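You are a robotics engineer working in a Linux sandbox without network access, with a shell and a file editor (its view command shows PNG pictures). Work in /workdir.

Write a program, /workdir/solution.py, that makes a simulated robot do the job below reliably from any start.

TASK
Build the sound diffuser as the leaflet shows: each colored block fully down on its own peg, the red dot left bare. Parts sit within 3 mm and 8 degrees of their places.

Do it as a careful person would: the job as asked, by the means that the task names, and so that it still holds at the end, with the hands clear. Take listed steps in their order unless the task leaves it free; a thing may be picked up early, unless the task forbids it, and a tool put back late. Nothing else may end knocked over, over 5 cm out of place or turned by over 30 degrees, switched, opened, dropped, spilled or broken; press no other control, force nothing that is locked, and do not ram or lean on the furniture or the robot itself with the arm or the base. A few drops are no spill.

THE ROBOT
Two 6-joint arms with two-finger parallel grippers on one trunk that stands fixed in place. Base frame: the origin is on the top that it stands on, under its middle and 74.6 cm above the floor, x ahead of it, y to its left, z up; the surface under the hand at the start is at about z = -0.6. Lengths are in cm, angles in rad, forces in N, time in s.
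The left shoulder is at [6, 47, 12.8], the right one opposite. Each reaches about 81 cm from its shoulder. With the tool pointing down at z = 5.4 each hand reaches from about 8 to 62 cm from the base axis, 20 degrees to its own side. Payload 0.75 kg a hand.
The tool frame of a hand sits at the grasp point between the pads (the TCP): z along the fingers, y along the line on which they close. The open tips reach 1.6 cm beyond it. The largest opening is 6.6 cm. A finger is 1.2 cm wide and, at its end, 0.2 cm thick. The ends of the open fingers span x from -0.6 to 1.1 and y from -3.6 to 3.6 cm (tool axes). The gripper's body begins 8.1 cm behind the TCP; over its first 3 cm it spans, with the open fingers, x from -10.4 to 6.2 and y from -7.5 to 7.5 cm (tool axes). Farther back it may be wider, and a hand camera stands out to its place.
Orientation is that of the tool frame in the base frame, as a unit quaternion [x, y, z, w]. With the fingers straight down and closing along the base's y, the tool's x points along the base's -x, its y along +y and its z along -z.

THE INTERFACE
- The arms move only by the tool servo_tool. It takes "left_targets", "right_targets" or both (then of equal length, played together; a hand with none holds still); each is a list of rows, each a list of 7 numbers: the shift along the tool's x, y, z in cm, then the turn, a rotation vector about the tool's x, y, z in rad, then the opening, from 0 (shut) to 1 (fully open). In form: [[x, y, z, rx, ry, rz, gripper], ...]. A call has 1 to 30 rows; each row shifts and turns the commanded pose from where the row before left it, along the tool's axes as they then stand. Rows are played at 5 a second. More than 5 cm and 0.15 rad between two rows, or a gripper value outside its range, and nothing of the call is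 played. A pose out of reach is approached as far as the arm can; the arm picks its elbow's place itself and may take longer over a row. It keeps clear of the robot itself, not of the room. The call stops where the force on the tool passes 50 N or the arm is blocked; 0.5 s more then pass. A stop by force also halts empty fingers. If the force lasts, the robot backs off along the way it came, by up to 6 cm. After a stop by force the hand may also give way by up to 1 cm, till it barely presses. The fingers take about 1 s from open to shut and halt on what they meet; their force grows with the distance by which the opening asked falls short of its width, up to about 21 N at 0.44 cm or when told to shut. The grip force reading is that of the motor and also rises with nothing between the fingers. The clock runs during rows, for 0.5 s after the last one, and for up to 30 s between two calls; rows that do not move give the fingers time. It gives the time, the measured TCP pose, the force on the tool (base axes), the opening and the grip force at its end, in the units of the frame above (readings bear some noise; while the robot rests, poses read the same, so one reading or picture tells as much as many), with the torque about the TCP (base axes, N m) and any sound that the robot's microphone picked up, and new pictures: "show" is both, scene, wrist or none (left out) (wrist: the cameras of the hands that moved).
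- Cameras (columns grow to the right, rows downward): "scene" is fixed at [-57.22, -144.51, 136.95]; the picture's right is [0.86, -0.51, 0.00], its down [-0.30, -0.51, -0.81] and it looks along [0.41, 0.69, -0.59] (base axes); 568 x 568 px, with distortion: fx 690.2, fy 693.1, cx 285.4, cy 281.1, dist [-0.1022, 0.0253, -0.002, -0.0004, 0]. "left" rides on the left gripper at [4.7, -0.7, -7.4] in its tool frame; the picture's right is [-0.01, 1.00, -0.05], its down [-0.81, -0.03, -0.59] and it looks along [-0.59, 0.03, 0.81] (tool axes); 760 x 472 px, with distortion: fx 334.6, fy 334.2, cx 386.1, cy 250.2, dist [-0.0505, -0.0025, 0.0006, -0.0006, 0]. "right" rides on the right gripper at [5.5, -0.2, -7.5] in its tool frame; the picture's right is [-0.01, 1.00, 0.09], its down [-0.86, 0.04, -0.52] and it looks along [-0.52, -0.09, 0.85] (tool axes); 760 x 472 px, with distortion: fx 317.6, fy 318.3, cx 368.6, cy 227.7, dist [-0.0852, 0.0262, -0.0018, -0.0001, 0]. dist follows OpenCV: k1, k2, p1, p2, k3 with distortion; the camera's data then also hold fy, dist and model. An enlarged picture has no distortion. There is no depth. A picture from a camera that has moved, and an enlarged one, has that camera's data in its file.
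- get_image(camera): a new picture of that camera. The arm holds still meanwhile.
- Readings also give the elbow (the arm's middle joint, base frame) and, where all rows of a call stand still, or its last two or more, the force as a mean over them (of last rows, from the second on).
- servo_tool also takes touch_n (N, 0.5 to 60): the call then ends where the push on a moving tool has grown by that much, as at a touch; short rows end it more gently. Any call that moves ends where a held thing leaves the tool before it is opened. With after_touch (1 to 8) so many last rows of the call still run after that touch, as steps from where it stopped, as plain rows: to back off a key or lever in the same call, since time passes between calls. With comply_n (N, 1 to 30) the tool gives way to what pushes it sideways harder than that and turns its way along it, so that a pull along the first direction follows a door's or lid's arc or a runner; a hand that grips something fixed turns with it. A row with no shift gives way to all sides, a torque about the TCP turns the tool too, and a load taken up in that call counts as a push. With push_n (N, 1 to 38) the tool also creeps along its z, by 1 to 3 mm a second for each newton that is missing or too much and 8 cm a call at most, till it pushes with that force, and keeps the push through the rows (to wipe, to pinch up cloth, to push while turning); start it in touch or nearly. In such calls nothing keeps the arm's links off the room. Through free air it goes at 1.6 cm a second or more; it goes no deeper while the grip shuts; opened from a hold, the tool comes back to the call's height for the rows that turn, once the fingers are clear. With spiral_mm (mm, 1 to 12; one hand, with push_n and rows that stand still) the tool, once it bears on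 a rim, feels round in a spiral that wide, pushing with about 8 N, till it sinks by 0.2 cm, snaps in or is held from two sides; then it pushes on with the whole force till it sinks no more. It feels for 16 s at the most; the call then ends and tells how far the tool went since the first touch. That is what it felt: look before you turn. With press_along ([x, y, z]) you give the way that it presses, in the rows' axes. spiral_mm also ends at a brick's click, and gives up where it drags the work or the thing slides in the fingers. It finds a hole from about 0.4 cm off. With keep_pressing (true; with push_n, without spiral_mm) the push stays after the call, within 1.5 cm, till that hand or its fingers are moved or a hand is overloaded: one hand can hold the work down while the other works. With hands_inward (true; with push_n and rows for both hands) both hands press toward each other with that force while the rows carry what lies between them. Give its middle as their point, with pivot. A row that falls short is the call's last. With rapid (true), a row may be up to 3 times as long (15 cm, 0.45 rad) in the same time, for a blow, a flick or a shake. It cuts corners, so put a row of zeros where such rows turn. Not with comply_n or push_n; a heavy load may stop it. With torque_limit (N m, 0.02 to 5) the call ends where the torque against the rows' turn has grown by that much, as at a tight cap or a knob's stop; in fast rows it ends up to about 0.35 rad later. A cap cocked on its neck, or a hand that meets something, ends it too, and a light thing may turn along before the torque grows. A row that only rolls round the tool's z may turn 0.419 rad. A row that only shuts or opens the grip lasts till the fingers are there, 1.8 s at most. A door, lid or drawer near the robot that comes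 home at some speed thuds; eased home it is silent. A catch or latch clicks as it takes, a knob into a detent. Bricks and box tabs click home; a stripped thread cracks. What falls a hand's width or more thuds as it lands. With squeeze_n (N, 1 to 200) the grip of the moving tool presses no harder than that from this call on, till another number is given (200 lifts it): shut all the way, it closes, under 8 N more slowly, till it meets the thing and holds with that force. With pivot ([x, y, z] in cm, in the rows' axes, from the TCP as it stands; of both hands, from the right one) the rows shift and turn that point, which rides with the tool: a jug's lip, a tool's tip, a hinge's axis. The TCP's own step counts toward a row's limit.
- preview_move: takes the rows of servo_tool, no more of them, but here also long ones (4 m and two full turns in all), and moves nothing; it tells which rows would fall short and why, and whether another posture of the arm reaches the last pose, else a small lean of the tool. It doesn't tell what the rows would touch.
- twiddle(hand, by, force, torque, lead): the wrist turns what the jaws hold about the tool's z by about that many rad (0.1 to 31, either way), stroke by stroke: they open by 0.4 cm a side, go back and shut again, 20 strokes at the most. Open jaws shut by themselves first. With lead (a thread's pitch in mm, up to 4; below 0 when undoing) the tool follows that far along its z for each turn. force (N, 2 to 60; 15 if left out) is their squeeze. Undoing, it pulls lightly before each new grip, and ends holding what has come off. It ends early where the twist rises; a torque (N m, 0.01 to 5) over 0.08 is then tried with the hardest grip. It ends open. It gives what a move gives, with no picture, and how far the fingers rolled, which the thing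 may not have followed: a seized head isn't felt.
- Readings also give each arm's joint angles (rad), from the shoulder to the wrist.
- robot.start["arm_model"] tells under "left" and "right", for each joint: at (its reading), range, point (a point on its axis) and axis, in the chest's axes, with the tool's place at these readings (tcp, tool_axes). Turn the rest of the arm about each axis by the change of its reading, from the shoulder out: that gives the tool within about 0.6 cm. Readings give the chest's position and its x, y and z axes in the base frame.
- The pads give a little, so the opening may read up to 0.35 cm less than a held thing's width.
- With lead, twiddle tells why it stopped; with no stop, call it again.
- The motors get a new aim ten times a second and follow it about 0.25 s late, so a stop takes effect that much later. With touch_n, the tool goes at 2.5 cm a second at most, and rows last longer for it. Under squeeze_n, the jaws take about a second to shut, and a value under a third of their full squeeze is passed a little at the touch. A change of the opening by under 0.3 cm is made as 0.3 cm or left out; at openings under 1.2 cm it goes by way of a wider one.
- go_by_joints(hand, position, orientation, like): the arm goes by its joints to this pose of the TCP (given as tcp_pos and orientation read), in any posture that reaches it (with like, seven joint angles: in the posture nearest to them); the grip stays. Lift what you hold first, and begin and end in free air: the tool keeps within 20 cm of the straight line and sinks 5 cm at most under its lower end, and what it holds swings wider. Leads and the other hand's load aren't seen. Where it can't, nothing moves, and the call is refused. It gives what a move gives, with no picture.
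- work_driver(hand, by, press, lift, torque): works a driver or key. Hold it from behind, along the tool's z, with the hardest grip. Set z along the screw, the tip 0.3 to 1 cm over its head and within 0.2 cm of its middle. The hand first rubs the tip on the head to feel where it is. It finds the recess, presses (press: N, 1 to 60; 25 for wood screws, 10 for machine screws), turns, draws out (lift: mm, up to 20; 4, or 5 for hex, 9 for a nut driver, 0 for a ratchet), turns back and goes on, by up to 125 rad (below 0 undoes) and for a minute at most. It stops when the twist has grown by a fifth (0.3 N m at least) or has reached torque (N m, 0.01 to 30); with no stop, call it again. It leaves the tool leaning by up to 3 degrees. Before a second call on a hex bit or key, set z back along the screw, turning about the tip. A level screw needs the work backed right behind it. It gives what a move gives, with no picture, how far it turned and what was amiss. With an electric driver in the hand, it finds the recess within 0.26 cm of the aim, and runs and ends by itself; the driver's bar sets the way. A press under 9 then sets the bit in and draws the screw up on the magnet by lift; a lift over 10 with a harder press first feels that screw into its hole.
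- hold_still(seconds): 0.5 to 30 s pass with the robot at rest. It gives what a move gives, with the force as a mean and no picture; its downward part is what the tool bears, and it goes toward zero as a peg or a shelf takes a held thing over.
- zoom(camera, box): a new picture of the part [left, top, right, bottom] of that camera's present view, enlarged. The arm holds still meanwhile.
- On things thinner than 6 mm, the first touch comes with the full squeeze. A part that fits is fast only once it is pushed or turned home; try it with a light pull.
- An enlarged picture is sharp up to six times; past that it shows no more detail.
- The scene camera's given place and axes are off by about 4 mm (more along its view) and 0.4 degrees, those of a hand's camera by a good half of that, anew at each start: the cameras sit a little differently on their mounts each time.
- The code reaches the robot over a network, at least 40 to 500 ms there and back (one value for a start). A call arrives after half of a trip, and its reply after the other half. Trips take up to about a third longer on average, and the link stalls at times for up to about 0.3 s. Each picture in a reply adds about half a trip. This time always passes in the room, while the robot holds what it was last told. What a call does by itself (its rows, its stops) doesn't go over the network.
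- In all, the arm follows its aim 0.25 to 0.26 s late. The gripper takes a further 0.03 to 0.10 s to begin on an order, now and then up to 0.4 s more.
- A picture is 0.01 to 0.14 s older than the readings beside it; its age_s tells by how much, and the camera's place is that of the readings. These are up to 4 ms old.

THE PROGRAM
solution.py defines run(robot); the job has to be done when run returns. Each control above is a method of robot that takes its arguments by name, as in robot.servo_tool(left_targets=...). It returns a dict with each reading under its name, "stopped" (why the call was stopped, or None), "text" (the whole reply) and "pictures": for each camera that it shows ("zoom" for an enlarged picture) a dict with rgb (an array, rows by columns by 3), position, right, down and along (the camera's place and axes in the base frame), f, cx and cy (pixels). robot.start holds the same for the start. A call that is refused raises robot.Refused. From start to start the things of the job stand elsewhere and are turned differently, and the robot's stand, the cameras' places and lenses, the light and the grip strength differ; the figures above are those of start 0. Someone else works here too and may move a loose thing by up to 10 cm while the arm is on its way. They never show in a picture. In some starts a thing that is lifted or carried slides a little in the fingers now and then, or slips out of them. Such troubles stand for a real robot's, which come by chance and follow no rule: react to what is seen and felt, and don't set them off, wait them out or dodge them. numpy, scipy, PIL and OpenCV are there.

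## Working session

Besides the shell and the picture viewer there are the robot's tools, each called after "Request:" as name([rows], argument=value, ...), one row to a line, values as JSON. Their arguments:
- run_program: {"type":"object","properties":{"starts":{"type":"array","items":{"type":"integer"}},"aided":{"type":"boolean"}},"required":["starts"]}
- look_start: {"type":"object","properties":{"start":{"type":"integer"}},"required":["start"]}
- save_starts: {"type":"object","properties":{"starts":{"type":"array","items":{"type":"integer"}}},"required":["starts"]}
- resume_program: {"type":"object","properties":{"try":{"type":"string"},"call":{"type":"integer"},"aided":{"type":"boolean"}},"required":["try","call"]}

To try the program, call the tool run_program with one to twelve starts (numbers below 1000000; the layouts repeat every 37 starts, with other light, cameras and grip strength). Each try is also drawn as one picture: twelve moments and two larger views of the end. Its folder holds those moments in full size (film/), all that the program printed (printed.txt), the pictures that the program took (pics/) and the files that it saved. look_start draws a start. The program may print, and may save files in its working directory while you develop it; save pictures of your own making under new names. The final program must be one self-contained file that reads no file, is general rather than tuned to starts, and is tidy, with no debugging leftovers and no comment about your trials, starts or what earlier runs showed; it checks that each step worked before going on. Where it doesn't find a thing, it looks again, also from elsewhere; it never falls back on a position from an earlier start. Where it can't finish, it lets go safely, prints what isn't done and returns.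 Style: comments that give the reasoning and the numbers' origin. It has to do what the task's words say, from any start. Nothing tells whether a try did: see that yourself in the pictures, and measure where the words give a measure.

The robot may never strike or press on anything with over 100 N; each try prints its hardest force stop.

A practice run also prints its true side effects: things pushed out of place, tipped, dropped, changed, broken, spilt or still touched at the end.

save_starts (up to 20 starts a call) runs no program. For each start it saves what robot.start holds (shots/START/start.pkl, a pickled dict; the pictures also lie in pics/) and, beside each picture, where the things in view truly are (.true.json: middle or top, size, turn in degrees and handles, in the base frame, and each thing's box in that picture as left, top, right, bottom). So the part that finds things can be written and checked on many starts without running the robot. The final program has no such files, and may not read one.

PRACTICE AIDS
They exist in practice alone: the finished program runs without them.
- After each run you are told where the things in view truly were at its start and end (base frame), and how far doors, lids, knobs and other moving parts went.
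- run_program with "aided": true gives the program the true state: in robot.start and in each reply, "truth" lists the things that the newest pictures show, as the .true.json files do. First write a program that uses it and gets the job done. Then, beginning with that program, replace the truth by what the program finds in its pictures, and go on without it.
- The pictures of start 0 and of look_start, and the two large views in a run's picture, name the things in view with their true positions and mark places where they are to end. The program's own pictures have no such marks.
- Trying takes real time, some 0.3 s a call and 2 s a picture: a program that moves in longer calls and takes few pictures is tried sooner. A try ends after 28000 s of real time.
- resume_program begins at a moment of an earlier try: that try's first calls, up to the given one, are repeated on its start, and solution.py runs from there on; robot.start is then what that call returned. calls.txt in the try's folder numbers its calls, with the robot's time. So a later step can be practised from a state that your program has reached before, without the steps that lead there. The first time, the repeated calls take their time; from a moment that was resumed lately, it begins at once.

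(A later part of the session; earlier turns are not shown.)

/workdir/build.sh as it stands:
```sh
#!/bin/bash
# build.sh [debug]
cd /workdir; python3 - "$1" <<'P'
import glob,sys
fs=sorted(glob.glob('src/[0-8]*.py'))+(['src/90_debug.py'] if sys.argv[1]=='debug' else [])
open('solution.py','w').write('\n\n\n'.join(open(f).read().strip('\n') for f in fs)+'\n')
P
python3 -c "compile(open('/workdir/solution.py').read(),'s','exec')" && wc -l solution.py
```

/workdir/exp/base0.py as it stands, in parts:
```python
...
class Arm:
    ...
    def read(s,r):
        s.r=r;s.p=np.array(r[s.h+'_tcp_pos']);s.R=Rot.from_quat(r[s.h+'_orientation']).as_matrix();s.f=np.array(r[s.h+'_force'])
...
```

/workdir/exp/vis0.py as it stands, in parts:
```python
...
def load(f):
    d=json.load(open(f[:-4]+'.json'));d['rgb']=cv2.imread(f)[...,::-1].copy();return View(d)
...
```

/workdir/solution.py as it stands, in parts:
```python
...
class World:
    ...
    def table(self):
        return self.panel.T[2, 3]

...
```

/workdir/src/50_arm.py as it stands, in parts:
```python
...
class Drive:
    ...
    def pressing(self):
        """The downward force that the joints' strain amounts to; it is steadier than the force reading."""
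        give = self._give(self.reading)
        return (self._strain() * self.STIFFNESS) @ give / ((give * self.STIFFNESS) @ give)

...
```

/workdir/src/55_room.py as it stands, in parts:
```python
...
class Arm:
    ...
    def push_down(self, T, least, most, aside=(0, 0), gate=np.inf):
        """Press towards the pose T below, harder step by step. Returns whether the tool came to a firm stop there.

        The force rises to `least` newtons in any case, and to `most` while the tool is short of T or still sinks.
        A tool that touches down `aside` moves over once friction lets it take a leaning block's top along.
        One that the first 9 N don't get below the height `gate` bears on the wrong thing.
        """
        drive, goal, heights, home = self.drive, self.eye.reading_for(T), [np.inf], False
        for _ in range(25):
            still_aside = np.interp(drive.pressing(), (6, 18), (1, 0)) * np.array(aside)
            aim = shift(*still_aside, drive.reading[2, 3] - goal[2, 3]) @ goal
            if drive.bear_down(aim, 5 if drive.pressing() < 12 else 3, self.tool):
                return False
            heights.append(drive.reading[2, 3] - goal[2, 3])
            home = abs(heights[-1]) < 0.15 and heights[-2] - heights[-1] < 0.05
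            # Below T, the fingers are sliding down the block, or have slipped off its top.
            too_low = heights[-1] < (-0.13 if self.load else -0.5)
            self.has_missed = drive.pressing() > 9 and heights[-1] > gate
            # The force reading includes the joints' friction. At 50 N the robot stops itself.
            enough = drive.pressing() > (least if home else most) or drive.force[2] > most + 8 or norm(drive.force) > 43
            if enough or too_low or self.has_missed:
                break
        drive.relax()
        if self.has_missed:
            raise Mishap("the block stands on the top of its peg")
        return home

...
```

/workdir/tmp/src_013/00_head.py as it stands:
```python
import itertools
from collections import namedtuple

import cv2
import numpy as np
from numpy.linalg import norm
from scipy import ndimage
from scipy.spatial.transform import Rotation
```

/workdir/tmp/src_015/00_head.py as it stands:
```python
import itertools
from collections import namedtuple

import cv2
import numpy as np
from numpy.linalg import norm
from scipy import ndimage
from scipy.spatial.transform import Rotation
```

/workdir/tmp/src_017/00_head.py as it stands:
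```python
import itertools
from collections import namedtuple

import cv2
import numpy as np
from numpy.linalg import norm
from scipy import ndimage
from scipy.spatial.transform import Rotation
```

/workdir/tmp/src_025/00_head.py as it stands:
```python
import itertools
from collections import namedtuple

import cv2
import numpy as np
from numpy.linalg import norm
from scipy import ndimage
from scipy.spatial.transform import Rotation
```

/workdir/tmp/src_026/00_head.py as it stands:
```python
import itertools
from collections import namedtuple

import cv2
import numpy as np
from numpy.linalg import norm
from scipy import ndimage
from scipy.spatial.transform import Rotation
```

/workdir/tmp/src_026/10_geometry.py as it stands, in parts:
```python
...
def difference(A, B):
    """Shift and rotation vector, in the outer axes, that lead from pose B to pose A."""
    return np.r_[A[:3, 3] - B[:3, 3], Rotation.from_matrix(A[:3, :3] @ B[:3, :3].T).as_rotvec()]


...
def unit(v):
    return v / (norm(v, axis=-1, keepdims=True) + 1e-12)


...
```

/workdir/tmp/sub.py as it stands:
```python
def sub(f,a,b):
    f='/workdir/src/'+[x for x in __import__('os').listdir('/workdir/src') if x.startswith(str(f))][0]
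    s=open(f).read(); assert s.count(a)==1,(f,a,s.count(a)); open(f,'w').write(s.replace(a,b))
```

```bash
cd /workdir && cat > tmp/pu2.py <<'E'
exec(open('/workdir/exp/dev.py').read())
for run in sys.argv[1:]:
    for kind,P,a in pickle.load(open(run+'/push.pkl','rb')):
        if not kind: continue
        ex=unit(P[0][6][:3,0]*(1,1,0));D=np.array([ex@difference(p[0],p[4])[:3] for p in P])
        if abs(D).max()>.17: print(run[-4:],kind[0],*['%d:%.2f/%.2f'%(p[1],d,p[0][2,3]-P[0][0][2,3]) for p,d in zip(P,D)])
E
python3 tmp/pu2.py runs/028_start{1135,1130,1127} | sed 's/0\././g'; grep -c PRESS runs/028_*/trace.txt
```

```text
1135 c 6:.03/.00 11:.02/-.01 14:-.01/-.18 16:-.09/-.37 17:-.17/-.69 18:-.23/-.94 21:-.23/-1.05 23:-.23/-1.06
1135 c 5:.07/.00 8:.02/-.18 11:.01/-.30 13:-.20/-.61 15:-.24/-.71 15:-.23/-.91 18:-.22/-.96
1135 c 5:-.02/.00 9:-.01/-.08 13:-.12/-.32 15:-.21/-.42 16:-.34/-.75 18:-.36/-.90 21:-.36/-.94
1135 c 5:-.04/.00 9:-.04/-.23 14:-.05/-.30 14:-.26/-.83 16:-.31/-1.00 19:-.31/-1.07
1135 o 5:-.00/.00 9:-.02/-.07 13:-.26/-.44 15:-.30/-.49 15:-.43/-1.04
1135 o 6:-.03/.00 9:-.03/-.15 13:-.09/-.28 15:-.19/-.35 16:-.25/-.57 18:-.21/-.76 17:-.08/-1.14
1135 o 5:.05/.00 9:-.10/-.06 13:-.44/-.36 15:-.54/-.57 16:-.57/-1.11
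1135 o 5:-.05/.00 9:-.16/-.22 13:-.43/-.39 15:-.43/-.79 17:-.28/-1.03
1135 t 5:.05/.00 9:.04/-.10 13:-.14/-.25 16:-.17/-.31 17:-.26/-.59 17:-.34/-1.05
1135 t 5:.05/.00 10:.05/.00 13:-.06/-.22 16:-.07/-.22 15:-.30/-.64 18:-.29/-.70 18:-.30/-.98
1135 t 5:-.05/.00 9:-.22/-.13 13:-.37/-.33 16:-.30/-.46 17:-.29/-.89 16:-.39/-1.66
1135 b 4:-.07/.00 9:-.07/.00 12:-.09/-.16 14:-.10/-.27 16:-.11/-.40 17:.04/-.62 16:.24/-1.00
1135 b 5:.10/.00 9:-.10/-.09 13:-.25/-.37 15:-.47/-.74 16:-.53/-1.15
1130 c 5:.01/.00 10:.01/-.03 14:-.00/-.17 17:-.03/-.23 19:-.10/-.34 20:-.35/-.75 22:-.39/-.89
1130 c 5:.05/.00 9:.02/-.07 14:-.01/-.12 17:-.05/-.21 19:-.10/-.37 20:-.32/-.66 22:-.31/-.86 25:-.30/-.90
1130 c 5:-.00/.00 9:-.05/-.23 14:-.06/-.27 17:-.06/-.31 19:-.24/-.57 21:-.36/-.79 23:-.36/-.84
1130 o 5:.02/.00 9:.01/-.12 14:-.01/-.18 16:-.02/-.30 18:-.28/-.69 18:-.43/-1.19
1130 o 5:.01/.00 10:.02/-.09 14:-.12/-.37 16:-.30/-.52 18:-.46/-.82 19:-.44/-1.17
1130 o 5:-.03/.00 9:-.05/-.19 13:-.12/-.31 15:-.23/-.38 17:-.25/-.54 17:-.13/-.98 19:-.06/-1.04
1130 t 5:-.04/.00 9:-.04/-.14 13:-.08/-.27 15:-.16/-.38 17:-.17/-.65 18:-.15/-.82 18:-.08/-1.32
1130 t 5:.04/.00 10:-.02/-.02 13:-.24/-.36 16:-.28/-.45 17:-.42/-1.08
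1130 t 5:.05/.00 10:.06/-.10 14:-.09/-.28 17:-.10/-.35 19:-.14/-.42 21:-.21/-.77 20:-.47/-1.61
1130 t 5:-.02/.00 9:-.07/-.18 13:-.08/-.26 16:-.09/-.31 18:-.18/-.47 20:-.19/-.61 21:-.13/-1.01
1130 b 5:-.10/.00 9:-.12/-.14 13:-.14/-.23 15:-.18/-.37 17:-.15/-.44 20:-.14/-.53 20:.08/-.91 20:.13/-1.18
1130 b 5:-.14/.00 10:-.32/.00 15:-.32/-.17 17:-.31/-.19 20:-.21/-.28 23:-.19/-.33 25:-.17/-.42
1127 c 5:-.01/.00 9:-.06/-.09 14:-.07/-.15 17:-.09/-.20 19:-.14/-.30 21:-.25/-.45 23:-.37/-.66
1127 o 5:.04/.00 9:.01/-.12 13:-.16/-.28 16:-.18/-.36 18:-.18/-.50 19:-.17/-.82 21:-.07/-.95
1127 o 5:.00/.00 9:.01/-.14 13:-.04/-.28 16:-.09/-.31 18:-.25/-.45 19:-.37/-.73 21:-.37/-.82 24:-.31/-.91
1127 t 5:-.02/.00 9:-.03/-.25 12:-.14/-.52 14:-.31/-.81 17:-.28/-.85
1127 t 4:-.05/.00 9:-.14/-.05 12:-.16/-.25 14:-.15/-.33 15:-.17/-.56 17:-.16/-.74 19:-.16/-.78
1127 b 5:-.02/.00 9:-.08/-.09 14:-.33/-.24 16:-.39/-.36 18:-.34/-.47 19:-.32/-.76 22:-.18/-.83 24:-.02/-.92
1127 b 5:-.02/.00 9:-.05/-.10 14:-.05/-.17 17:-.05/-.23 19:-.09/-.32 20:-.25/-.66 21:-.29/-.86 24:-.16/-.94
runs/028_start1115/trace.txt:10
runs/028_start1127/trace.txt:6
runs/028_start1130/trace.txt:11
runs/028_start1131/trace.txt:4
runs/028_start1133/trace.txt:1
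runs/028_start1135/trace.txt:16
```

```bash
cd /workdir && python3 - <<'E'
exec(open('tmp/sub.py').read())
sub(55,'''            too_low = heights[-1] < (-0.13 if self.load else -0.5)
''','''            too_low = heights[-1] < (-0.13 if self.load else -0.5)
            # Near the limit of the pads' friction a block swings between them, and takes the tool aside.
            swings = self.load and drive.pressing() > 12 and heights[-1] < 0.6 and norm(difference(drive.reading, aim)[:2]) > 0.18
''')
sub(55,'if enough or too_low or self.has_missed:','if enough or too_low or swings or self.has_missed:')
E
cat src/20_shapes.py; sed -n 1,167p src/30_view.py; sed -n 261,290p src/30_view.py
```

```text
# ---------------------------------------------------------------- the things

# The kit's proportions in cm, measured in enlarged pictures. Its overall size is found anew by the cameras.
HEIGHT = {"cream": 3.5, "orange": 6.0, "teal": 8.5, "brown": 11.0}   # in the order of the leaflet's steps
COUNT = {"cream": 4, "orange": 4, "teal": 4, "brown": 3}             # the leaflet's parts list
BLOCK, BLOCK_ROUNDING, HOLE = 4.0, 0.08, 1.75
PANEL, SLAB, PITCH, DOT = 19.8, 2.1, 4.3, 3.0
PEG, PEG_SHOULDER, PEG_TOP, PEG_HEIGHT = 1.6, 1.0, 1.2, 1.2
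CELLS = list(itertools.product(range(4), repeat=2))
DOT_CELL = (3, 0)             # this defines the axes of both the panel and its chart
PEG_CELLS = [cell for cell in CELLS if cell != DOT_CELL]
CHART_SCALE, LEAFLET_LEAN = 0.555, np.pi / 3                          # of the drawing; from the table
SHEET = np.array([(-64.0, -12.2, -30), (15.9, 45.3, 0.3)])           # sheet and prop, about the full-size drawing
CLUTTER_ORIGIN = np.array([0.0, -50.0, 1.0])                         # corner of the grid that maps other things
FULL_OPENING = 6.6
PADS = np.array([0.4, 0, 1.6])     # in tool axes: the fingers touch with their very tips
COLOURS = ["cream", "orange", "teal", "brown", "wood", "red", "pale", "tinted"]
CORNERS = np.array(list(itertools.product((-1, 1), repeat=3)))
SQUARE = np.array([(-1, -1, 0), (1, -1, 0), (1, 1, 0), (-1, 1, 0)]) / 2


def cell_place(cell, z=0.0):
    return np.array([(cell[0] - 1.5) * PITCH, (cell[1] - 1.5) * PITCH, z])


class Shape:
    """What a rigid thing looks like.

    edges: rows of (start, end, normal of one face, normal of the other face)
    spots: (point, normal, colour) on its faces
    boxes: (centre, half sizes) of its solid parts
    """

    def __init__(self, edges, spots=(), boxes=(), rounding=0.0):
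        self.edges, self.spots, self.rounding = np.array(edges, float), list(spots), rounding
        self.boxes = np.array(boxes, float).reshape(-1, 2, 3)
        self.spot_places = np.array([spot[:2] for spot in spots], float).reshape(-1, 2, 3)
        self.spot_colours = np.array([COLOURS.index(spot[2]) for spot in spots], int)
        self.lengths = norm(self.edges[:, 1] - self.edges[:, 0], axis=1)

    def sample(self, counts):
        """So many points on each edge, each with the edge's direction and its two face normals."""
        edges = np.repeat(self.edges, counts, axis=0)
        share = np.concatenate([(np.arange(n) + 0.75) / (n + 0.5) for n in counts])[:, None]
        run = edges[:, 1] - edges[:, 0]
        return edges[:, 0] + share * run, unit(run), edges[:, 2], edges[:, 3]


def facing(sight, first, second):
    """Which edges show along the lines of sight, and which of them lie on the outline.

    The blunt edge between a peg's top and its chamfer has too little contrast unless it is on the outline.
    """
    a, b = (sight * first).sum(-1) < 0, (sight * second).sum(-1) < 0
    faint = ((first * second).sum(-1) > 0.5) & (second[..., 2] > 0.99) & (first[..., 2] < 0.99)
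    return np.where(faint, a ^ b, a | b), a ^ b


def square_prism(rings, centre=(0, 0, 0)):
    """Edges of a solid with a square section, given as (width, height) rings from the bottom up."""
    edges = []
    for quarter in range(4):
        out, side = pose(quarter * np.pi / 2 * UP)[:3, :2].T
        ends = [[centre + (out + way * side) * width / 2 + z * UP for way in (-1, 1)] for width, z in rings]
        slopes = [(a[0] - b[0]) / 2 / (b[1] - a[1]) for a, b in zip(rings, rings[1:])]
        faces = [-UP] + [unit(out + slope * UP) for slope in slopes] + [UP]
        edges += [(*ring, faces[i], faces[i + 1]) for i, ring in enumerate(ends)]
        edges.append((ends[0][1], ends[1][1], out, side))
    return edges


def block_shape(colour):
    """A block, with its origin in the middle of the face that has the hole."""
    half = np.array([BLOCK, BLOCK, HEIGHT[colour]]) / 2
    spots = []
    for axis, way in itertools.product(range(3), (-1, 1)):
        normal, a, b = np.roll(np.eye(3), -axis, axis=0)
        spots += [((way * normal + u * a + v * b + UP) * half, way * normal, colour)
                  for u, v in itertools.product((-0.7, 0, 0.7), repeat=2) if u or v]
    return Shape(square_prism([(BLOCK, 0), (BLOCK, HEIGHT[colour])]), spots, [(half * UP, half)], BLOCK_ROUNDING)


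def panel_shape():
    """The panel, with its origin on the table under its middle."""
    edges = square_prism([(PANEL, 0), (PANEL, SLAB)])
    boxes = [(SLAB / 2 * UP, (PANEL / 2, PANEL / 2, SLAB / 2))]
    for cell in PEG_CELLS:
        edges += square_prism([(PEG, 0), (PEG, PEG_SHOULDER), (PEG_TOP, PEG_HEIGHT)], cell_place(cell, SLAB))
        boxes.append((cell_place(cell, SLAB + PEG_SHOULDER / 2), (PEG / 2, PEG / 2, PEG_SHOULDER / 2)))
    between = np.array([-9.1, -PITCH, 0, PITCH, 9.1])
    spots = [((x, y, SLAB), UP, "wood") for x, y in itertools.product(between, repeat=2)]
    spots += [(cell_place(DOT_CELL, SLAB) + 0.3 * DOT * np.array([np.cos(a), np.sin(a), 0]), UP, "red")
              for a in np.arange(8) * np.pi / 4]
    return Shape(edges, spots, boxes)


def chart_shape():
    """The leaflet's FROM ABOVE drawing, at the size of the panel that it shows."""
    squares = [(np.zeros(3), PANEL)] + [(cell_place(cell), BLOCK) for cell in CELLS]
    rim = np.linspace(SQUARE, np.roll(SQUARE, 1, axis=0), 6).reshape(-1, 3) * PANEL
    spots = [(0.93 * point, UP, "tinted") for point in rim] + [(1.1 * point, UP, "pale") for point in rim]
    return Shape([(centre + width * SQUARE[i - 1], centre + width * SQUARE[i], UP, UP)
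                  for centre, width in squares for i in range(4)], spots)


def finger_outline(opening, way):
    """Corners of a finger's outline as its hand's camera sees it, in tool axes, from the near root to the far one."""
    outline = np.array([(1.555, 1.368, -1.5), (0.897, 0.141, 1.6), (0.897, -0.046, 1.6),
                        (-0.081, -0.046, 1.6), (-1.939, 0.43, -4.0)])
    return (outline + (0, opening / 2, 0)) * (1, way, 1)


SHAPES = {colour: block_shape(colour) for colour in HEIGHT} | {
    "panel": panel_shape(), "chart": chart_shape(),
    "hole": Shape([(HOLE * SQUARE[i - 1], HOLE * SQUARE[i], -UP, -UP) for i in range(4)])}


class Body:
    """A thing at a pose.

    A block's state is 'loose' (upright on the table), 'askew' (lying anyhow), 'held',
    'proud' (on its peg, but not known to be fully down) or 'seated'.
    """

    def __init__(self, kind, T, state="loose"):
        self.kind, self.shape, self.T, self.state = kind, SHAPES[kind], T, state
        self.cell, self.presses = None, 0      # the peg that it is on, and how often it was pressed there
        self.hole_known, self.hemmed_in = True, False

    @property
    def name(self):
        return f"the {self.kind} block" if self.kind in HEIGHT else f"the {self.kind}"

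    def middle(self, scale):
        return apply(self.T, self.shape.boxes[0, 0] * scale)

    def box(self, scale):
        """Pose and half sizes of the box round it, pegs included."""
        half = self.shape.boxes.sum(1).max(0) * (1, 1, 0.5) * scale
        return self.T @ shift(z=half[2]), half


class World:
    """The kit as last seen. The panel's origin also gives the table's height."""

    def __init__(self):
        self.scale, self.panel, self.blocks = 1.0, None, []
        self.fixtures, self.clutter = [], None     # boxes as (pose, half sizes); a grid of distances
        self.setbacks = []      # for each mishap since a block was last seated, the tool pose that was aimed at

    @property
    def table(self):
        return self.panel.T[2, 3]

    def bodies(self):
        return ([self.panel] if self.panel else []) + self.blocks

    def landmarks(self):
        return [body for body in self.bodies() if body.state not in ("held", "proud")]

    def in_state(self, *states):
        return [block for block in self.blocks if block.state in states]

    def missing(self, colour):
        return COUNT[colour] - sum(block.kind == colour for block in self.blocks)

    def off_clutter(self, places):
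        """Rough distance to the things that are not of the kit."""
        cells = np.maximum(places - CLUTTER_ORIGIN, (-np.inf, -np.inf, 0))
        return ndimage.map_coordinates(self.clutter, np.moveaxis(cells, -1, 0), order=1, cval=8) - 0.5

    def room(self, places, bodies):
        """Distance to the nearest of these bodies, the fixtures and the clutter."""
        boxes = self.fixtures + [body.box(self.scale) for body in bodies]
        return np.min([self.off_clutter(places)] + [box_distance(places, *box) for box in boxes], axis=0)

    def seat(self, cell, like=None):
        """Pose of a block fully down on a peg, in the quarter turn nearest to the pose `like`."""
        T = self.panel.T @ pose(at=cell_place(cell, SLAB) * self.scale)
        return T if like is None else nearest_quarter(T, like)


def nearest_quarter(T, like):
    turn = yaw_of(inverse(T) @ like)
    return T @ pose((turn - wrap(turn, np.pi / 2)) * UP)
# ---------------------------------------------------------------- pictures

class View:
    """One picture of a hand's camera, with what is believed about the pose it was taken from."""

    def __init__(self, picture, reading, opening, eye):
        self.reading, self.opening, self.eye, self.tool = reading, opening, eye, eye.true_pose(reading)
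        self.focal = np.array([picture["f"], picture.get("fy", picture["f"])])
        self.centre = np.array([picture["cx"], picture["cy"]])
        self.lens = np.array(picture.get("dist", np.zeros(5)))
        # The lens polynomial folds over far off the axis; it is used only as far as it keeps rising.
        r = np.linspace(0, 3, 301)
        bent = r * (1 + self.lens[0] * r ** 2 + self.lens[1] * r ** 4)
        rising = np.cumprod(np.gradient(bent, r) > 0.15) > 0
        self.radii, self.bent_radii = r[rising], bent[rising]
        self.image = cv2.GaussianBlur(np.asarray(picture["rgb"], np.float32), (0, 0), 0.7)
        self.size = np.array(self.image.shape[1::-1])
        self._map_edges()

    @property
    def camera(self):
        return self.tool @ self.eye.mount

    def project(self, points, camera=None):
        q = apply(inverse(self.camera if camera is None else camera), points)
        x, y = np.moveaxis(q[..., :2] / np.maximum(q[..., 2:], 0.05), -1, 0)
        k1, k2, p1, p2 = self.lens[:4]
        r2 = np.minimum(x * x + y * y, self.radii[-1] ** 2)
        gain = 1 + k1 * r2 + k2 * r2 * r2 + np.clip(2 * (p1 * y + p2 * x), -0.05, 0.05)
        return np.stack([x * gain + p2 * r2, y * gain + p1 * r2], -1) * self.focal + self.centre

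    def rays(self, pixels):
        bent = (np.asarray(pixels) - self.centre) / self.focal
        flat = unit(bent) * np.interp(norm(bent, axis=-1, keepdims=True), self.bent_radii, self.radii)
        return unit(np.concatenate([flat, np.ones_like(flat[..., :1])], -1)) @ self.camera[:3, :3].T

    def at_height(self, pixels, z):
        rays, origin = self.rays(pixels), self.camera[:3, 3]
        return origin + rays * ((z - origin[2]) / np.minimum(rays[..., 2], -0.02))[..., None]

    def index(self, pixels):
        """Row and column indices; pixels outside the picture land on its rim, which counts as blind."""
        pixels = np.clip(np.round(pixels), 0, self.size - 1).astype(int)
        return pixels[..., 1], pixels[..., 0]

    def _map_edges(self):
        """Thin colour edges, and for twelve directions the distance to the nearest edge running that way."""
        image = cv2.GaussianBlur(self.image, (0, 0), 0.8)
        gx, gy = cv2.Sobel(image, -1, 1, 0), cv2.Sobel(image, -1, 0, 1)
        xx, yy, xy = (gx * gx).sum(2), (gy * gy).sum(2), (gx * gy).sum(2)
        across = np.arctan2(2 * xy, xx - yy) / 2
        strength = 500 * np.sqrt(xx + yy) / (image.mean(2) + 60)
        grain = max(np.median(strength), 20)         # most pixels are plain, so the median is the grain
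        slopes = [(strength * part(across)).astype(np.int16) for part in (np.cos, np.sin)]
        # Cream on the table stands out as little as shadows do, so fainter edges count where a model expects one.
        self.edges, faint = (cv2.Canny(*slopes, low * grain, high * grain, L2gradient=True) > 0
                             for low, high in ((2.5, 5), (2.1, 3.4)))
        self.edge_angles = (across + np.pi / 2).astype(np.float16)
        self.distances = np.empty((12, *self.edges.shape), np.uint8)      # in fifths of a pixel
        for k in range(12):
            others = np.ones(self.edges.shape, np.uint8)
            others[faint] = abs(wrap(self.edge_angles[faint] - k * np.pi / 12, np.pi)) > 0.3
            self.distances[k] = np.minimum(5.2 * cv2.distanceTransform(others, cv2.DIST_L2, 3), 255)

    def edge_match(self, pixels, tangents, spread):
        """Near 1 where an edge runs along the tangent within `spread` pixels, else near 0."""
        k = np.round(np.arctan2(tangents[..., 1], tangents[..., 0]) * 12 / np.pi).astype(int) % 12
        inside = ((pixels > 0) & (pixels < self.size - 1)).all(-1)
        return inside * np.exp(-0.5 * (self.distances[(k, *self.index(pixels))] / 5 / spread) ** 2)

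    def nearest_edges(self, pixels, tangents, reach):
        """Sub-pixel offset of the likeliest edge across each tangent (NaN for none), and the normals."""
        normals = tangents[:, ::-1] * (-1, 1)
        if not len(pixels):
            return np.zeros(0), normals
        steps = np.arange(-reach - 1, reach + 1.1, 0.5)
        lines = pixels[:, None] + steps[:, None] * normals[:, None]
        profile = np.mean([cv2.remap(self.image, (lines + along * tangents[:, None]).astype(np.float32), None,
                                     cv2.INTER_CUBIC, borderMode=cv2.BORDER_REPLICATE)
                           for along in (-2.4, -0.8, 0.8, 2.4)], axis=0)
        slope = norm(profile[:, 2:] - profile[:, :-2], axis=2)
        before, peak, after, steps = slope[:, :-2], slope[:, 1:-1], slope[:, 2:], steps[2:-2]
        # Ripples beside a strong edge come from the camera's sharpening and are no edges.
        floor = np.maximum(2.5, 0.2 * slope.max(1, keepdims=True))
        merit = ((peak > before) & (peak >= after) & (peak > floor)) * np.sqrt(peak) * np.exp(-2 * (steps / reach) ** 2)
        best = np.arange(len(pixels)), merit.argmax(1)
        offset = steps[best[1]] + 0.25 * (before - after)[best] / np.minimum((before - 2 * peak + after)[best], -1e-6)
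        return np.where(merit[best] > 0, offset, np.nan), normals

    def prepare(self):
        """Mark what the fingers hide, and sort the pixels into generous, overlapping colour classes."""
        rows, columns = np.indices(self.edges.shape)
        rim = np.hypot(columns - self.centre[0], rows - self.centre[1]) > 0.97 * self.bent_radii[-1] * self.focal[0]
        rim[[0, -1]] = rim[:, [0, -1]] = True
        fingers = np.zeros(self.edges.shape, np.uint8)
        for way in (-1, 1):
            corners = np.vstack([(2.9, way * (self.opening / 2 + 2.5), -4.6), finger_outline(self.opening, way)])
            ring = self.project(np.linspace(corners[:-1], corners[1:], 8, axis=1).reshape(-1, 3), self.eye.mount)
            beyond = [6 * ring[-1] - 5 * ring[-8], self.centre + (3000 * way, 3000), 3 * ring[0] - 2 * ring[15]]
            cv2.fillPoly(fingers, [np.vstack([ring, beyond]).astype(np.int32)], 1)
        self.rim, self.blind = grown(rim, 4), grown(rim | fingers, 4)
        self.classes = colour_classes(cv2.GaussianBlur(self.image, (0, 0), 1.0) / self.eye.white)

    def misses(self, points, at):
        """Which points, at those indices, lie outside the picture or behind a finger. Those between the jaws show."""
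        beside = abs((points - self.tool[:3, 3]) @ self.tool[:3, 1]) > self.opening / 2 + 0.35
        return self.rim[at] | self.blind[at] & beside

    def silhouette(self, bodies, scale):
        mask = np.zeros(self.edges.shape, np.uint8)
        for body in bodies:
            points = apply(body.T, body.shape.sample(np.ceil(body.shape.lengths).astype(int))[0] * scale)
            points = np.vstack([points, apply(body.T, (body.shape.boxes[0, 0] + CORNERS * body.shape.boxes[0, 1]) * scale)])
            points = points[(points - self.camera[:3, 3]) @ self.camera[:3, 2] > 1]
            if len(points):
                cv2.fillConvexPoly(mask, cv2.convexHull(np.round(self.project(points)).astype(np.int32)), 1)
        return mask > 0

    def expected(self, bodies, scale):
        """For each pixel, how far off the nearest of the bodies is, and its colour's number (else the table's)."""
        depths, colours = np.full(self.edges.shape, np.inf), np.full(self.edges.shape, COLOURS.index("pale"))
        for body in bodies:
            at, (T, half) = np.nonzero(self.silhouette([body], scale)), body.box(scale)
            rays = self.rays(np.c_[at[1], at[0]]) @ T[:3, :3] + 1e-9
            enter = ((-np.sign(rays) * half - apply(inverse(T), self.camera[:3, 3])) / rays).max(1)
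            colours[at] = np.where(enter < depths[at], body.shape.spot_colours[0], colours[at])
            depths[at] = np.minimum(enter, depths[at])
        return depths, colours


def grown(mask, pixels):
    disc = cv2.getStructuringElement(cv2.MORPH_ELLIPSE, (2 * pixels + 1,) * 2)
    return cv2.dilate(mask.astype(np.uint8), disc) > 0


def blobs(mask, least):
    """The pixels (column, row) of each patch of the mask with at least that area, the largest first."""
    _, labels, stats, _ = cv2.connectedComponentsWithStats(grown(~grown(~mask, 2), 2).astype(np.uint8))
    order = [i for i in np.argsort(-stats[:, 4]) if i and stats[i, 4] >= least]
    return [np.argwhere(labels == i)[:, ::-1] for i in order]


def colour_classes(relative):
    """Masks in the order of COLOURS, from colours divided by the table's, which cancels the light's tint.

    The bounds are in log ratios and lie just outside the clusters that the things' pixels form. They lean
    on red against green, which changes least with hue and light. Cream can't be told from the table by colour.
    """
    r, g, b = np.moveaxis(np.log(relative + 0.04), -1, 0)
    reddish, yellowish, light = r - g, g - b, np.maximum(r, g)
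    warm = reddish + yellowish
    return np.array([
        (yellowish > -0.15) & (yellowish < 0.45) & (abs(reddish) < 0.22) & (light > -0.9),
        (reddish > 0.26 - 0.22 * np.minimum(light, 0)) & (yellowish > 0.05) & (light > -1.2),
        reddish < -0.25,
        (reddish > 0.13) & (reddish < 0.65) & (light < np.minimum(0.25 - 1.4 * reddish, -0.12)) & (yellowish > -0.06),
        (reddish > 0.01) & (reddish < 0.4) & (warm > 0.07) & (light > -0.8),
        (reddish > 0.6) & (yellowish < 3 * (reddish - 0.55)) & (light > -0.6),
        (abs(reddish) < 0.15) & (abs(yellowish) < 0.22) & (light > -1.0),
        warm > 0.2])


def camera_pose(picture):
    axes = Rotation.from_matrix(np.c_[picture["right"], picture["down"], picture["along"]])
    return pose(axes.as_matrix(), picture["position"])


    def expect(self, views):
        """Model matrix, mean and covariance of the pose errors of several views together."""
        matrix, constant = (np.concatenate(part) for part in zip(*(self._model(view.reading) for view in views)))
        own = np.tile(self.PLAY if len(views) == 1 else self.LOCAL, len(views))
        return matrix, matrix @ self.state + constant, matrix @ self.covariance @ matrix.T + np.diag(own ** 2)

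    def learn(self, views, covariance):
        """Take in the views' fitted poses, whose errors are known to within that covariance."""
        matrix, mean, before = self.expect(views)
        gain = self.covariance @ matrix.T @ np.linalg.inv(before)
        self.state = self.state + gain @ (np.concatenate([difference(v.tool, v.reading) for v in views]) - mean)
        self.covariance = self.covariance - gain @ (before - covariance) @ gain.T
        self.covariance, self.offsets = (self.covariance + self.covariance.T) / 2, self.state[:6]


def displaced(points, steps, pivot):
    """Where the points seem to go when the camera makes each of the small steps about the pivot."""
    return points - steps[:, None, :3] - np.cross(steps[:, None, 3:], points - pivot)


def climb(merit, covariance, blurs, tries=500):
    """Cross-entropy search for the step with the best merit(steps, blur), as the blur narrows."""
    random, best = np.random.default_rng(0), np.zeros(len(covariance))
    for blur in blurs:
        steps = np.vstack([best, random.multivariate_normal(best, covariance, tries, check_valid="ignore")])
        elite = steps[np.argsort(-merit(steps, blur))[:tries // 15]]
        best, covariance = elite[:4].mean(0), 1.3 * np.cov(elite.T)
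    return best
```

```bash
cd /workdir && cat src/40_find.py src/45_survey.py
```

```text
# ---------------------------------------------------------------- finding things

def rate(view, shape, poses, scale, blur, depths=np.inf):
    """How well a shape at each of many poses fits the picture's edges and colours (1 at best).

    Parts farther off than the pixels' depths are hidden by other things, and earn a little whatever shows there.
    """
    def hidden(places, at):
        behind = norm(places - view.camera[:3, 3], axis=-1) > np.broadcast_to(depths, view.blind.shape)[at]
        return view.misses(places, at) | behind

    points, runs, first, second = shape.sample(np.round(shape.lengths / 1.5).astype(int))
    ratings = []
    for some in np.array_split(poses, len(poses) * len(points) // 200000 + 1):
        turns, places = np.swapaxes(some[:, :3, :3], 1, 2), some[:, None, :3, 3]
        eyes = (view.camera[:3, 3] - places) @ some[:, :3, :3]
        shown, outline = facing(points * scale - eyes, first, second)
        weights = shown * 1.0 + outline
        placed = points * scale @ turns + places
        pixels = view.project(placed)
        match = view.edge_match(pixels, view.project(placed + 0.05 * runs @ turns) - pixels, blur)
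        edges = (weights * np.where(hidden(placed, view.index(pixels)), 0.35, match)).sum(1) / (weights.sum(1) + 1e-9)
        spots = shape.spot_places[:, 0] * scale
        weights = np.maximum((unit(eyes - spots) * shape.spot_places[:, 1]).sum(2), 0)
        placed = spots @ turns + places
        at = view.index(view.project(placed))
        match = np.where(hidden(placed, at), 0.5, view.classes[(shape.spot_colours, *at)])
        ratings.append(0.6 * edges + 0.4 * (weights * match).sum(1) / (weights.sum(1) + 1e-9))
    return np.concatenate(ratings)


def poses_through(turns, anchor, places):
    """Poses with the given rotations that put the thing's point `anchor` at the given places."""
    poses = np.tile(np.eye(4), (len(turns), 1, 1))
    poses[:, :3, :3] = turns.as_matrix()
    poses[:, :3, 3] = places - turns.apply(anchor)
    return poses


def stepped(T, anchor, steps):
    """The pose T after each of many steps, which turn it about its point `anchor`."""
    turns = Rotation.from_rotvec(steps[:, 3:]) * Rotation.from_matrix(T[:3, :3])
    return poses_through(turns, anchor, apply(T, anchor) + steps[:, :3])


def best_pose(views, shape, guesses, scale, spread, anchor, depths=None, keep=3):
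    """Refine the best few guesses by steps of that spread about the anchor. Returns rating and pose."""
    def merit(poses, blur):
        return np.mean([rate(view, shape, poses, scale, blur, own)
                        for view, own in zip(views, depths or itertools.repeat(np.inf))], axis=0)

    refined = []
    for guess in guesses[np.argsort(-merit(guesses, 4))[:keep]]:
        step = climb(lambda steps, blur: merit(stepped(guess, anchor, steps), blur),
                     np.diag(np.square(spread)), (4, 3, 2, 1.5), tries=60 * np.count_nonzero(spread))
        refined.append(stepped(guess, anchor, step[None])[0])
    ratings = merit(np.array(refined), 1.5)
    return ratings.max(), refined[ratings.argmax()]


def red_dots(view):
    """For each round red patch, the way from the camera to where a dot of the kit's size would look like it."""
    dots = []
    for pixels in blobs(view.classes[COLOURS.index("red")] & ~view.blind, 40):
        rays = view.rays(pixels)
        narrow, wide = 4 * np.sqrt(np.linalg.eigvalsh(np.cov(rays.T))[1:])   # a disc's diameter is 4 sigma
        filled = len(pixels) / (4 * np.pi * np.sqrt(np.linalg.det(np.cov(pixels.T))))
        if filled > 0.95 and narrow > 0.5 * wide and wide < 0.3:
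            dots.append(unit(rays.mean(0)) * DOT / wide)
    return dots


def find_flat(view, kind, guesses, scale, anchor):
    """The panel or its chart near the best of the guessed poses, free in all six axes. Returns merit and body."""
    rating, T = best_pose([view], SHAPES[kind], guesses, scale, (0.3, 0.3, 0.5, 0.06, 0.06, 0.04), anchor, keep=2)
    body = Body(kind, T)
    if rating < 0.5:
        return 0, body
    fit_body([view], body, [body], scale, (5, 5, 5, 0.3, 0.3, 0.3), (4, 3, 2, 2))
    count, share, coloured = evidence(view, body, [body], scale)
    return count * (share - 0.5) * (share > 0.65 and coloured > 0.8), body


def find_panel(view):
    """The panel, taken to be of the nominal size, in any turn about a red dot."""
    anchor, turns = cell_place(DOT_CELL, SLAB), Rotation.from_euler("z", np.linspace(0, 2 * np.pi, 720)[:, None])
    stretch, origin = np.random.default_rng(0).normal(1, 0.05, (len(turns), 1)), view.camera[:3, 3]
    found = [find_flat(view, "panel", poses_through(turns, anchor, origin + way * stretch), 1, anchor)
             for way in red_dots(view) if abs((origin + way)[2] - SLAB) < 9]
    return max(found, key=lambda item: item[0], default=(0, None))


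def find_chart(view, table):
    """The chart, tried with each of its squares on each teal patch. The leaflet stands facing the robot."""
    random, count, guesses = np.random.default_rng(0), 40 * len(CELLS), []
    for pixels in blobs(view.classes[COLOURS.index("teal")] & ~view.blind, 40):
        turns = Rotation.from_euler("ZXZ", random.normal((-np.pi / 2, LEAFLET_LEAN, 0), (0.08, 0.03, 0.01), (count, 3)))
        squares = np.array([cell_place(cell) for cell in CELLS] * 40) * CHART_SCALE
        heights = table + (squares[:, 1] - SHEET[0, 1] * CHART_SCALE) * np.sin(LEAFLET_LEAN)
        places = view.at_height(pixels.mean(0), heights + random.normal(0, 1.5, count))
        side = np.sqrt(len(pixels)) / view.focal[0] * (places.mean(0) - view.camera[:3, 3]) @ view.camera[:3, 2]
        if 0.5 < side / (BLOCK * CHART_SCALE) < 1.6 and 40 < places[:, 0].mean() < 90:
            guesses.append(poses_through(turns, squares, places))
    return find_flat(view, "chart", np.vstack(guesses), CHART_SCALE, np.zeros(3)) if guesses else (0, None)


def chart_shades(world, view, chart):
    """Log colours of the chart's squares against the paper round it. Those behind a finger or a block are masked."""
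    def shades(points):
        at = view.index(view.project(apply(chart.T, np.array(points) * CHART_SCALE)))
        return np.where(hidden[at][..., None], np.nan, view.image[at])

    hidden = view.blind | grown(view.silhouette(world.blocks, world.scale), 2)
    paper = np.ma.median(np.ma.masked_invalid(shades([s[0] for s in chart.shape.spots if s[2] == "pale"])), axis=0)
    patch = np.array([(x, y, 0) for x, y in itertools.product((-0.5, 0, 0.5), repeat=2)])
    squares = np.ma.masked_invalid(np.median(shades([cell_place(cell) + patch for cell in CELLS]), axis=1))
    return np.ma.log(squares.reshape(4, 4, 3) / paper + 0.04)


def read_leaflet(world, views):
    """The colour for each peg and the box that the leaflet fills, or None if the chart wasn't seen clearly."""
    found = sorted(((*find_chart(view, world.table), view) for view in views), key=lambda item: -item[0])
    found = [(view, chart) for merit, chart, view in found[:5] if merit > max(30, 0.5 * found[0][0])]
    if not found:
        return None
    shades = np.ma.median(np.ma.stack([chart_shades(world, view, chart) for view, chart in found]), axis=0)
    if np.ma.is_masked(shades):
        return None
    # The drawing is turned till its reddest corner lies where the panel has the dot.
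    shades = max((np.rot90(shades.data, k) for k in range(4)), key=lambda logs: logs[DOT_CELL] @ (3, -4, 1))
    plan, rest = {}, PEG_CELLS
    # Teal is the least red, of the others cream is the brightest in blue, and orange is brighter than brown.
    for colour, trait in (("teal", (-1, 1, 0)), ("cream", (0, 0, 1)), ("orange", (1, 0, 0))):
        rest, count = sorted(rest, key=lambda cell: -shades[cell] @ trait), COUNT[colour]
        if (shades[rest[count - 1]] - shades[rest[count]]) @ trait < 0.15:
            return None
        plan, rest = plan | dict.fromkeys(rest[:count], colour), rest[count:]
    # One picture leaves the sheet's distance open; it follows from its lower edge standing on the table.
    view, chart = found[0]
    origin, foot = view.camera[:3, 3], apply(chart.T, (0, SHEET[0, 1] * CHART_SCALE, 0))
    stretch = (world.table - origin[2]) / (foot - origin)[2]
    middle = origin + (apply(chart.T, SHEET.mean(0) * CHART_SCALE) - origin) * stretch
    box = pose(chart.T[:3, :3], middle), np.ptp(SHEET, axis=0) / 2 * CHART_SCALE * stretch
    return plan | dict.fromkeys(rest, "brown"), box


def block_guesses(world, view, colour, seeds, lying):
    """Poses of a block on the table that put the middle of one of its upper edges on a seed pixel's edge."""
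    width, height = BLOCK * world.scale, (BLOCK if lying else HEIGHT[colour]) * world.scale
    pixels, angles = np.argwhere(seeds)[::2, ::-1], view.edge_angles[seeds][::2]
    places = view.at_height(pixels, world.table + height)
    runs = unit(view.at_height(pixels + np.c_[np.cos(angles), np.sin(angles)], world.table + height) - places)
    places, runs = np.vstack([places, places]), np.vstack([runs, -runs])
    middles = places + np.cross(UP, runs) * width / 2 - UP * height / 2
    near = within_reach(middles) & (norm(middles[:, :2] - view.camera[:2, 3], axis=1) < 40)
    if not near.any():
        return np.zeros((0, 4, 4))
    angles = np.c_[np.arctan2(runs[near, 1], runs[near, 0]), np.full(near.sum(), lying * np.pi / 2)]
    return poses_through(Rotation.from_euler("ZY", angles), SHAPES[colour].boxes[0, 0] * world.scale, middles[near])


def find_blocks(world, view, colour, lying=False):
    """Blocks of that colour in the picture that the world doesn't hold yet, as (merit, body), the best first."""
    shape, scale, found = SHAPES[colour], world.scale, []
    covered = grown(view.silhouette(world.blocks, scale), 2)
    seeds = view.edges & grown(~grown(~view.classes[COLOURS.index(colour)], 2), 5) & ~covered & ~view.blind
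    if colour == "cream":        # the panel's wood may pass for cream
        seeds &= ~view.silhouette([world.panel], scale)
    guesses, depths = block_guesses(world, view, colour, seeds, lying), np.where(covered, 0, np.inf)
    ratings = rate(view, shape, guesses, scale, 2.5, depths) if len(guesses) else np.zeros(1)
    for _ in range(7):
        if ratings.max() < 0.62:
            break
        guess = guesses[ratings.argmax()]
        ratings[norm(guesses[:, :3, 3] - guess[:3, 3], axis=1) < 2.5] = 0
        rating, T = best_pose([view], shape, guess[None], scale, (0.15, 0.15, 0, 0, 0, 0.06), np.zeros(3), [depths])
        body, screens = Body(colour, T, "askew" if lying else "loose"), world.bodies() + [other for _, other in found]
        fit_body([view], body, screens, scale, SLACK["loose"] * (5, 5, 1, 1, 1, 5), (3, 2, 2))
        count, share, coloured = evidence(view, body, screens, scale)
        if rating > 0.62 and count >= 14 and share > 0.65 and coloured > 0.7:
            found.append((rating, body))
    return sorted(found, key=lambda item: -item[0])


def within_reach(places):
    """The part of the table that the arms can work on: between and ahead of their stands."""
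    return (places[..., 0] > -6) & (places[..., 0] < 74) & (abs(places[..., 1]) < 60)
# ---------------------------------------------------------------- mapping the table

TABLE_GUESS = -0.45    # the robot stands up to 1 cm above the work; refined with the kit's size


def found_world(views):
    """A world with the panel alone, and the views that show it, with their poses set by it."""
    sightings = []
    for view in views:
        view.tool = view.reading
        merit, panel = find_panel(view)
        if merit > 30:
            sightings.append((view, inverse(view.camera) @ panel.T, panel.T))
    # The leaflet pictures the panel too; the real one is that on which most views agree.
    sightings = max(([other for other in sightings if norm(difference(other[2], T) * (1, 1, 1, 15, 15, 15)) < 8]
                     for _, _, T in sightings), key=len, default=[])
    if not sightings:
        return None, []
    world, T = World(), sightings[0][2]
    world.panel = Body("panel", pose(yaw_of(T) * UP, (*T[:2, 3], TABLE_GUESS)))
    world.scale = np.median([(view.camera[2, 3] - TABLE_GUESS) / inverse(seen)[2, 3] for view, seen, _ in sightings])
    for view, seen, _ in sightings:
        view.tool = world.panel.T @ inverse(view.eye.mount @ pose(seen[:3, :3], seen[:3, 3] * world.scale))
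    return world, [view for view, _, _ in sightings]


def refit(world, views):
    """Fit everything to all the views at once, and let the eyes learn their pose errors afresh from that."""
    for view in views:
        view.eye.forget()
    for eye, fitted in adjust(world, views, (4, 3, 3, 2), surveying=True).items():
        eye.learn(*fitted)


def support(world, views, block):
    """Edge points by which the views speak for a block, less those by which they speak against it."""
    votes = []
    for view in views:
        count, share, coloured = evidence(view, block, world.bodies(), world.scale)
        votes.append(count * ((share - 0.5) if not coloured < 0.6 else -0.5))
    return sum(votes)


def add_blocks(world, view, views):
    """Add the blocks newly found in one view, unless the other views deny them."""
    for colour in reversed(HEIGHT):
        for _, block in find_blocks(world, view, colour):
            if has_room(world, block) and support(world, views, block) > 5:
                world.blocks.append(block)


def has_room(world, block):
    middle = block.middle(world.scale)
    beside = abs(apply(inverse(world.panel.T), middle)[:2]).max() > (PANEL / 2 + 1.5) * world.scale
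    return beside and all(norm((middle - other.middle(world.scale))[:2]) > 0.9 * BLOCK * world.scale
                          for other in world.blocks if other is not block and other.state != "held")


def map_table(views):
    """The world that the views show (None without a panel), and the views that could be tied to it."""
    world, placed = found_world(views)
    if not placed:
        return None, []
    refit(world, placed)
    for view in placed:
        add_blocks(world, view, placed)
    refit(world, placed)
    # Each further view is tied to what is known by then, the one that shows most of it first.
    waiting = [view for view in views if view not in placed]
    while waiting:
        view = max(waiting, key=lambda v: len(visible_edges(v, world.bodies(), [], world.scale, spacing=12)[0]))
        waiting.remove(view)
        if locate(world, view):
            placed.append(view)
            add_blocks(world, view, placed)
    refit(world, placed)
    world.blocks = [block for block in world.blocks if support(world, placed, block) > 8]
    for view in placed:
        if any(world.missing(colour) > 0 for colour in COUNT):
            add_blocks(world, view, placed)
    world.blocks.sort(key=lambda block: -support(world, placed, block))
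    world.blocks = [block for colour in COUNT for block in [b for b in world.blocks if b.kind == colour][:COUNT[colour]]]
    refit(world, placed)
    return world, placed


def agreement(world, view, bodies):
    """How many of the bodies' edge points a view should show, and the share that it roughly does."""
    _, _, pixels, tangents = visible_edges(view, bodies, world.bodies(), world.scale)
    return len(pixels), (view.edge_match(pixels, tangents, 1.5) > 0.5).sum() / max(len(pixels), 1)


def refind_panel(world, views, reach):
    """Move the panel and the blocks on its pegs, by up to `reach` cm, to where the views show them."""
    riders = [world.panel] + world.in_state("seated", "proud")
    starts, centre = [body.T for body in riders], world.panel.T[:3, 3]
    pixels_per_cm = np.mean([view.focal[0] / norm(view.camera[:3, 3] - centre) for view in views])

    def move(step):
        for body, T in zip(riders, starts):
            body.T = moved(starts[0], step) @ inverse(starts[0]) @ T
        return [visible_edges(view, riders, riders + world.in_state("held"), world.scale, 1.2 * pixels_per_cm) for view in views]

    def merit(edges, steps, blur, every=1):
        return np.hstack([np.zeros((len(steps), 5))] + [
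            view.edge_match(view.project(displaced(points[::every], -steps, centre)), tangents[::every], blur)
            for view, (_, points, _, tangents) in zip(views, edges)]).mean(1)

    # Shifts on a 5 mm grid are tried for turns that move the panel's rim by as much.
    line, found = np.arange(-reach, reach + 0.1, 0.5), []
    shifts = np.array([(x, y, 0, 0, 0, 0) for x in line for y in line])
    for turn in np.outer(np.arange(-int(reach), int(reach) + 1), (0, 0, 0, 0, 0, 0.05)):
        merits = merit(move(turn), shifts, 0.3 * pixels_per_cm, every=len(views))
        found.append((merits.max(), turn + shifts[merits.argmax()]))
    step = max(found, key=lambda item: item[0])[1]
    edges, centre = move(step), centre + step[:3]
    move(step + climb(lambda steps, blur: merit(edges, steps, blur), np.diag(np.square((0.2, 0.2, 0, 0, 0, 0.02))),
                      (4, 3, 2, 1.5), tries=200))


def locate(world, view, searches=((1.2, 0), (2, 0), (3, 0))):
    """Find the pose that a view was taken from by the known things in it. Returns whether they fitted.

    Each search gives the doubt about that pose, as align() takes it, and how far the panel may have shifted.
    """
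    view.eye.move_on(view.reading)
    places, trials = [body.T for body in world.bodies()], []

    def restore(tool, poses):
        view.tool = tool
        for body, T in zip(world.bodies(), poses):
            body.T = T

    for doubt, reach in searches:
        if reach:
            refind_panel(world, [view], reach)
        align(world, view, doubt)
        fitted = adjust(world, [view], (4, 3, 2))[view.eye]
        count, share = agreement(world, view, world.landmarks())
        # The pegs repeat, so a shifted panel is believed only if all else on it fits as well.
        sound = count >= 25 and (share > 0.75 or not reach)
        trials.append((share * sound, view.tool, [body.T for body in world.bodies()], fitted))
        restore(view.eye.true_pose(view.reading), places)
        if share > 0.75 or count < 25:
            break
    share, tool, poses, fitted = max(trials, key=lambda trial: trial[0])
    if share > 0.55:
        restore(tool, poses)
        view.eye.learn(*fitted)
    return share > 0.55


def map_clutter(world, views):
    """On a 1 cm grid, the distance to things that are not of the kit: places that hardly any view sees through."""
    grid = np.moveaxis(np.indices((72, 108, 14)), 0, -1) + CLUTTER_ORIGIN
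    points = grid.reshape(-1, 3)
    taken, free = np.zeros((2, len(points)))
    for view in views:
        kit = view.silhouette(world.bodies(), world.scale)
        known = grown(kit, 4) | view.blind
        # White things have the table's colour, but their edges give them away; the gaps between are closed.
        strange = (view.edges | ~view.classes[COLOURS.index("pale")]) & ~known
        strange = ~grown(~grown(strange, 15), 14) & ~known
        clear = ~strange & ~grown(known, 5) | kit & ~view.classes[COLOURS.index("pale")]
        shown, at = unhidden(view, points, world.blocks, world.scale), view.index(view.project(points))
        taken, free = taken + (shown & strange[at]), free + (shown & clear[at])
    solid = ((taken >= 2) & (taken > 4 * free)).reshape(grid.shape[:3])
    # Higher up, too few views overlap to clear the air: there only what goes on from below counts.
    solid[..., 7:] = np.cumprod(solid[..., 7:], axis=2)
    solid = np.cumsum(solid[..., ::-1], axis=2)[..., ::-1] > 0
    # What is lower than 4 cm or narrower than 2 cm is a shadow. Things of known shape need no such rough outline.
    solid &= solid[..., 3:4] & (box_distance(grid, *world.fixtures[0]) > 6)
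    for body in world.bodies():
        solid &= box_distance(grid[..., :1, :], *body.box(world.scale)) > 1
    solid = ndimage.binary_opening(solid, np.ones((2, 2, 1)))
    return ndimage.distance_transform_edt(~np.pad(solid, ((0, 0), (0, 0), (0, 5))))
```

```bash
cd /workdir && python3 - <<'E'
s=open('src/00_head.py').read()
doc='''"""Builds the sound diffuser: each block goes onto the peg that the leaflet's chart gives its colour.

1. Both hand cameras look over the table. Edge models of the panel, the blocks and the chart are fitted to the pictures.
2. The blocks are set in the leaflet's order: cream, orange, teal, brown. The motors' readings are some degrees off,
   so each block is lined up by pictures that show it together with the panel.
3. Each block is pushed home, measured, and pressed with the finger tips for as long as it stands proud or leans.
4. When a thing has slipped or been moved, the table is looked over again and the work goes on from there.

Lengths are in cm, angles in rad and forces in N. Poses are in the base frame unless something else is said.
"""

'''
open('src/00_head.py','w').write(doc+s.lstrip('\n'))
E
./build.sh; awk '{print length}' solution.py | sort -n | uniq -c | tail -14; python3 - <<'E'
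import ast,collections,re
s=open('/workdir/solution.py').read();t=ast.parse(s)
loads=collections.Counter(n.id for n in ast.walk(t) if isinstance(n,ast.Name) and isinstance(n.ctx,ast.Load))+collections.Counter(n.attr for n in ast.walk(t) if isinstance(n,ast.Attribute) and isinstance(n.ctx,ast.Load))
for n in ast.walk(t):
    if isinstance(n,(ast.FunctionDef,ast.ClassDef)) and not loads[n.name] and n.name not in('run','__init__'): print('def',n.name)
    if isinstance(n,ast.Attribute) and isinstance(n.ctx,ast.Store) and not loads[n.attr]: print('attr',n.attr)
    if isinstance(n,ast.Name) and isinstance(n.ctx,ast.Store) and not loads[n.id] and n.id!='_': print('name',n.id)
    if isinstance(n,ast.FunctionDef):
        L={m.id for m in ast.walk(n) if isinstance(m,ast.Name) and isinstance(m.ctx,ast.Load)}
        for v in {m.id for m in ast.walk(n) if isinstance(m,ast.Name) and isinstance(m.ctx,ast.Store)}|{a.arg for a in n.args.args}:
            if v not in L and v not in('_','self'): print('local',n.name,v)
E
awk 'length>125{print FILENAME":"FNR": "$0}' src/[0-8]*.py
```

```text
2318 solution.py
     13 116
      7 117
     10 118
      7 119
      7 120
      4 121
      5 122
      4 123
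      4 124
      3 125
      2 127
      1 128
      3 129
      1 130
src/45_survey.py:102:         return [visible_edges(view, riders, riders + world.in_state("held"), world.scale, 1.2 * pixels_per_cm) for view in views]
src/47_track.py:117:         yield Body(colour, best_pose(views, shape, guesses, scale, (0.4, 0.4, 0.6, 0.15, 0.15, 0.15), half * UP, depths, 5)[1])
src/47_track.py:124:     depths = [-box_distance(points, body.T @ pose(at=body.shape.boxes[0, 0] * world.scale), body.shape.boxes[0, 1] * world.scale)
src/47_track.py:176:         merits.append(way * sights @ T[:3, 2] * (world.room(lines, [b for b in world.bodies() if b is not block]).min(1) > 0.3))
src/50_arm.py:48:         elbow = self.shoulder + self.upper * np.c_[np.sin(upper) * np.cos(waist), np.sin(upper) * np.sin(waist), np.cos(upper)]
src/55_room.py:143:             swings = self.load and drive.pressing() > 12 and heights[-1] < 0.6 and norm(difference(drive.reading, aim)[:2]) > 0.18
src/70_job.py:133:             (count, share), (aside, high) = edges_found(views, [block], world.bodies(), world.scale), seating_error(world, block)
```

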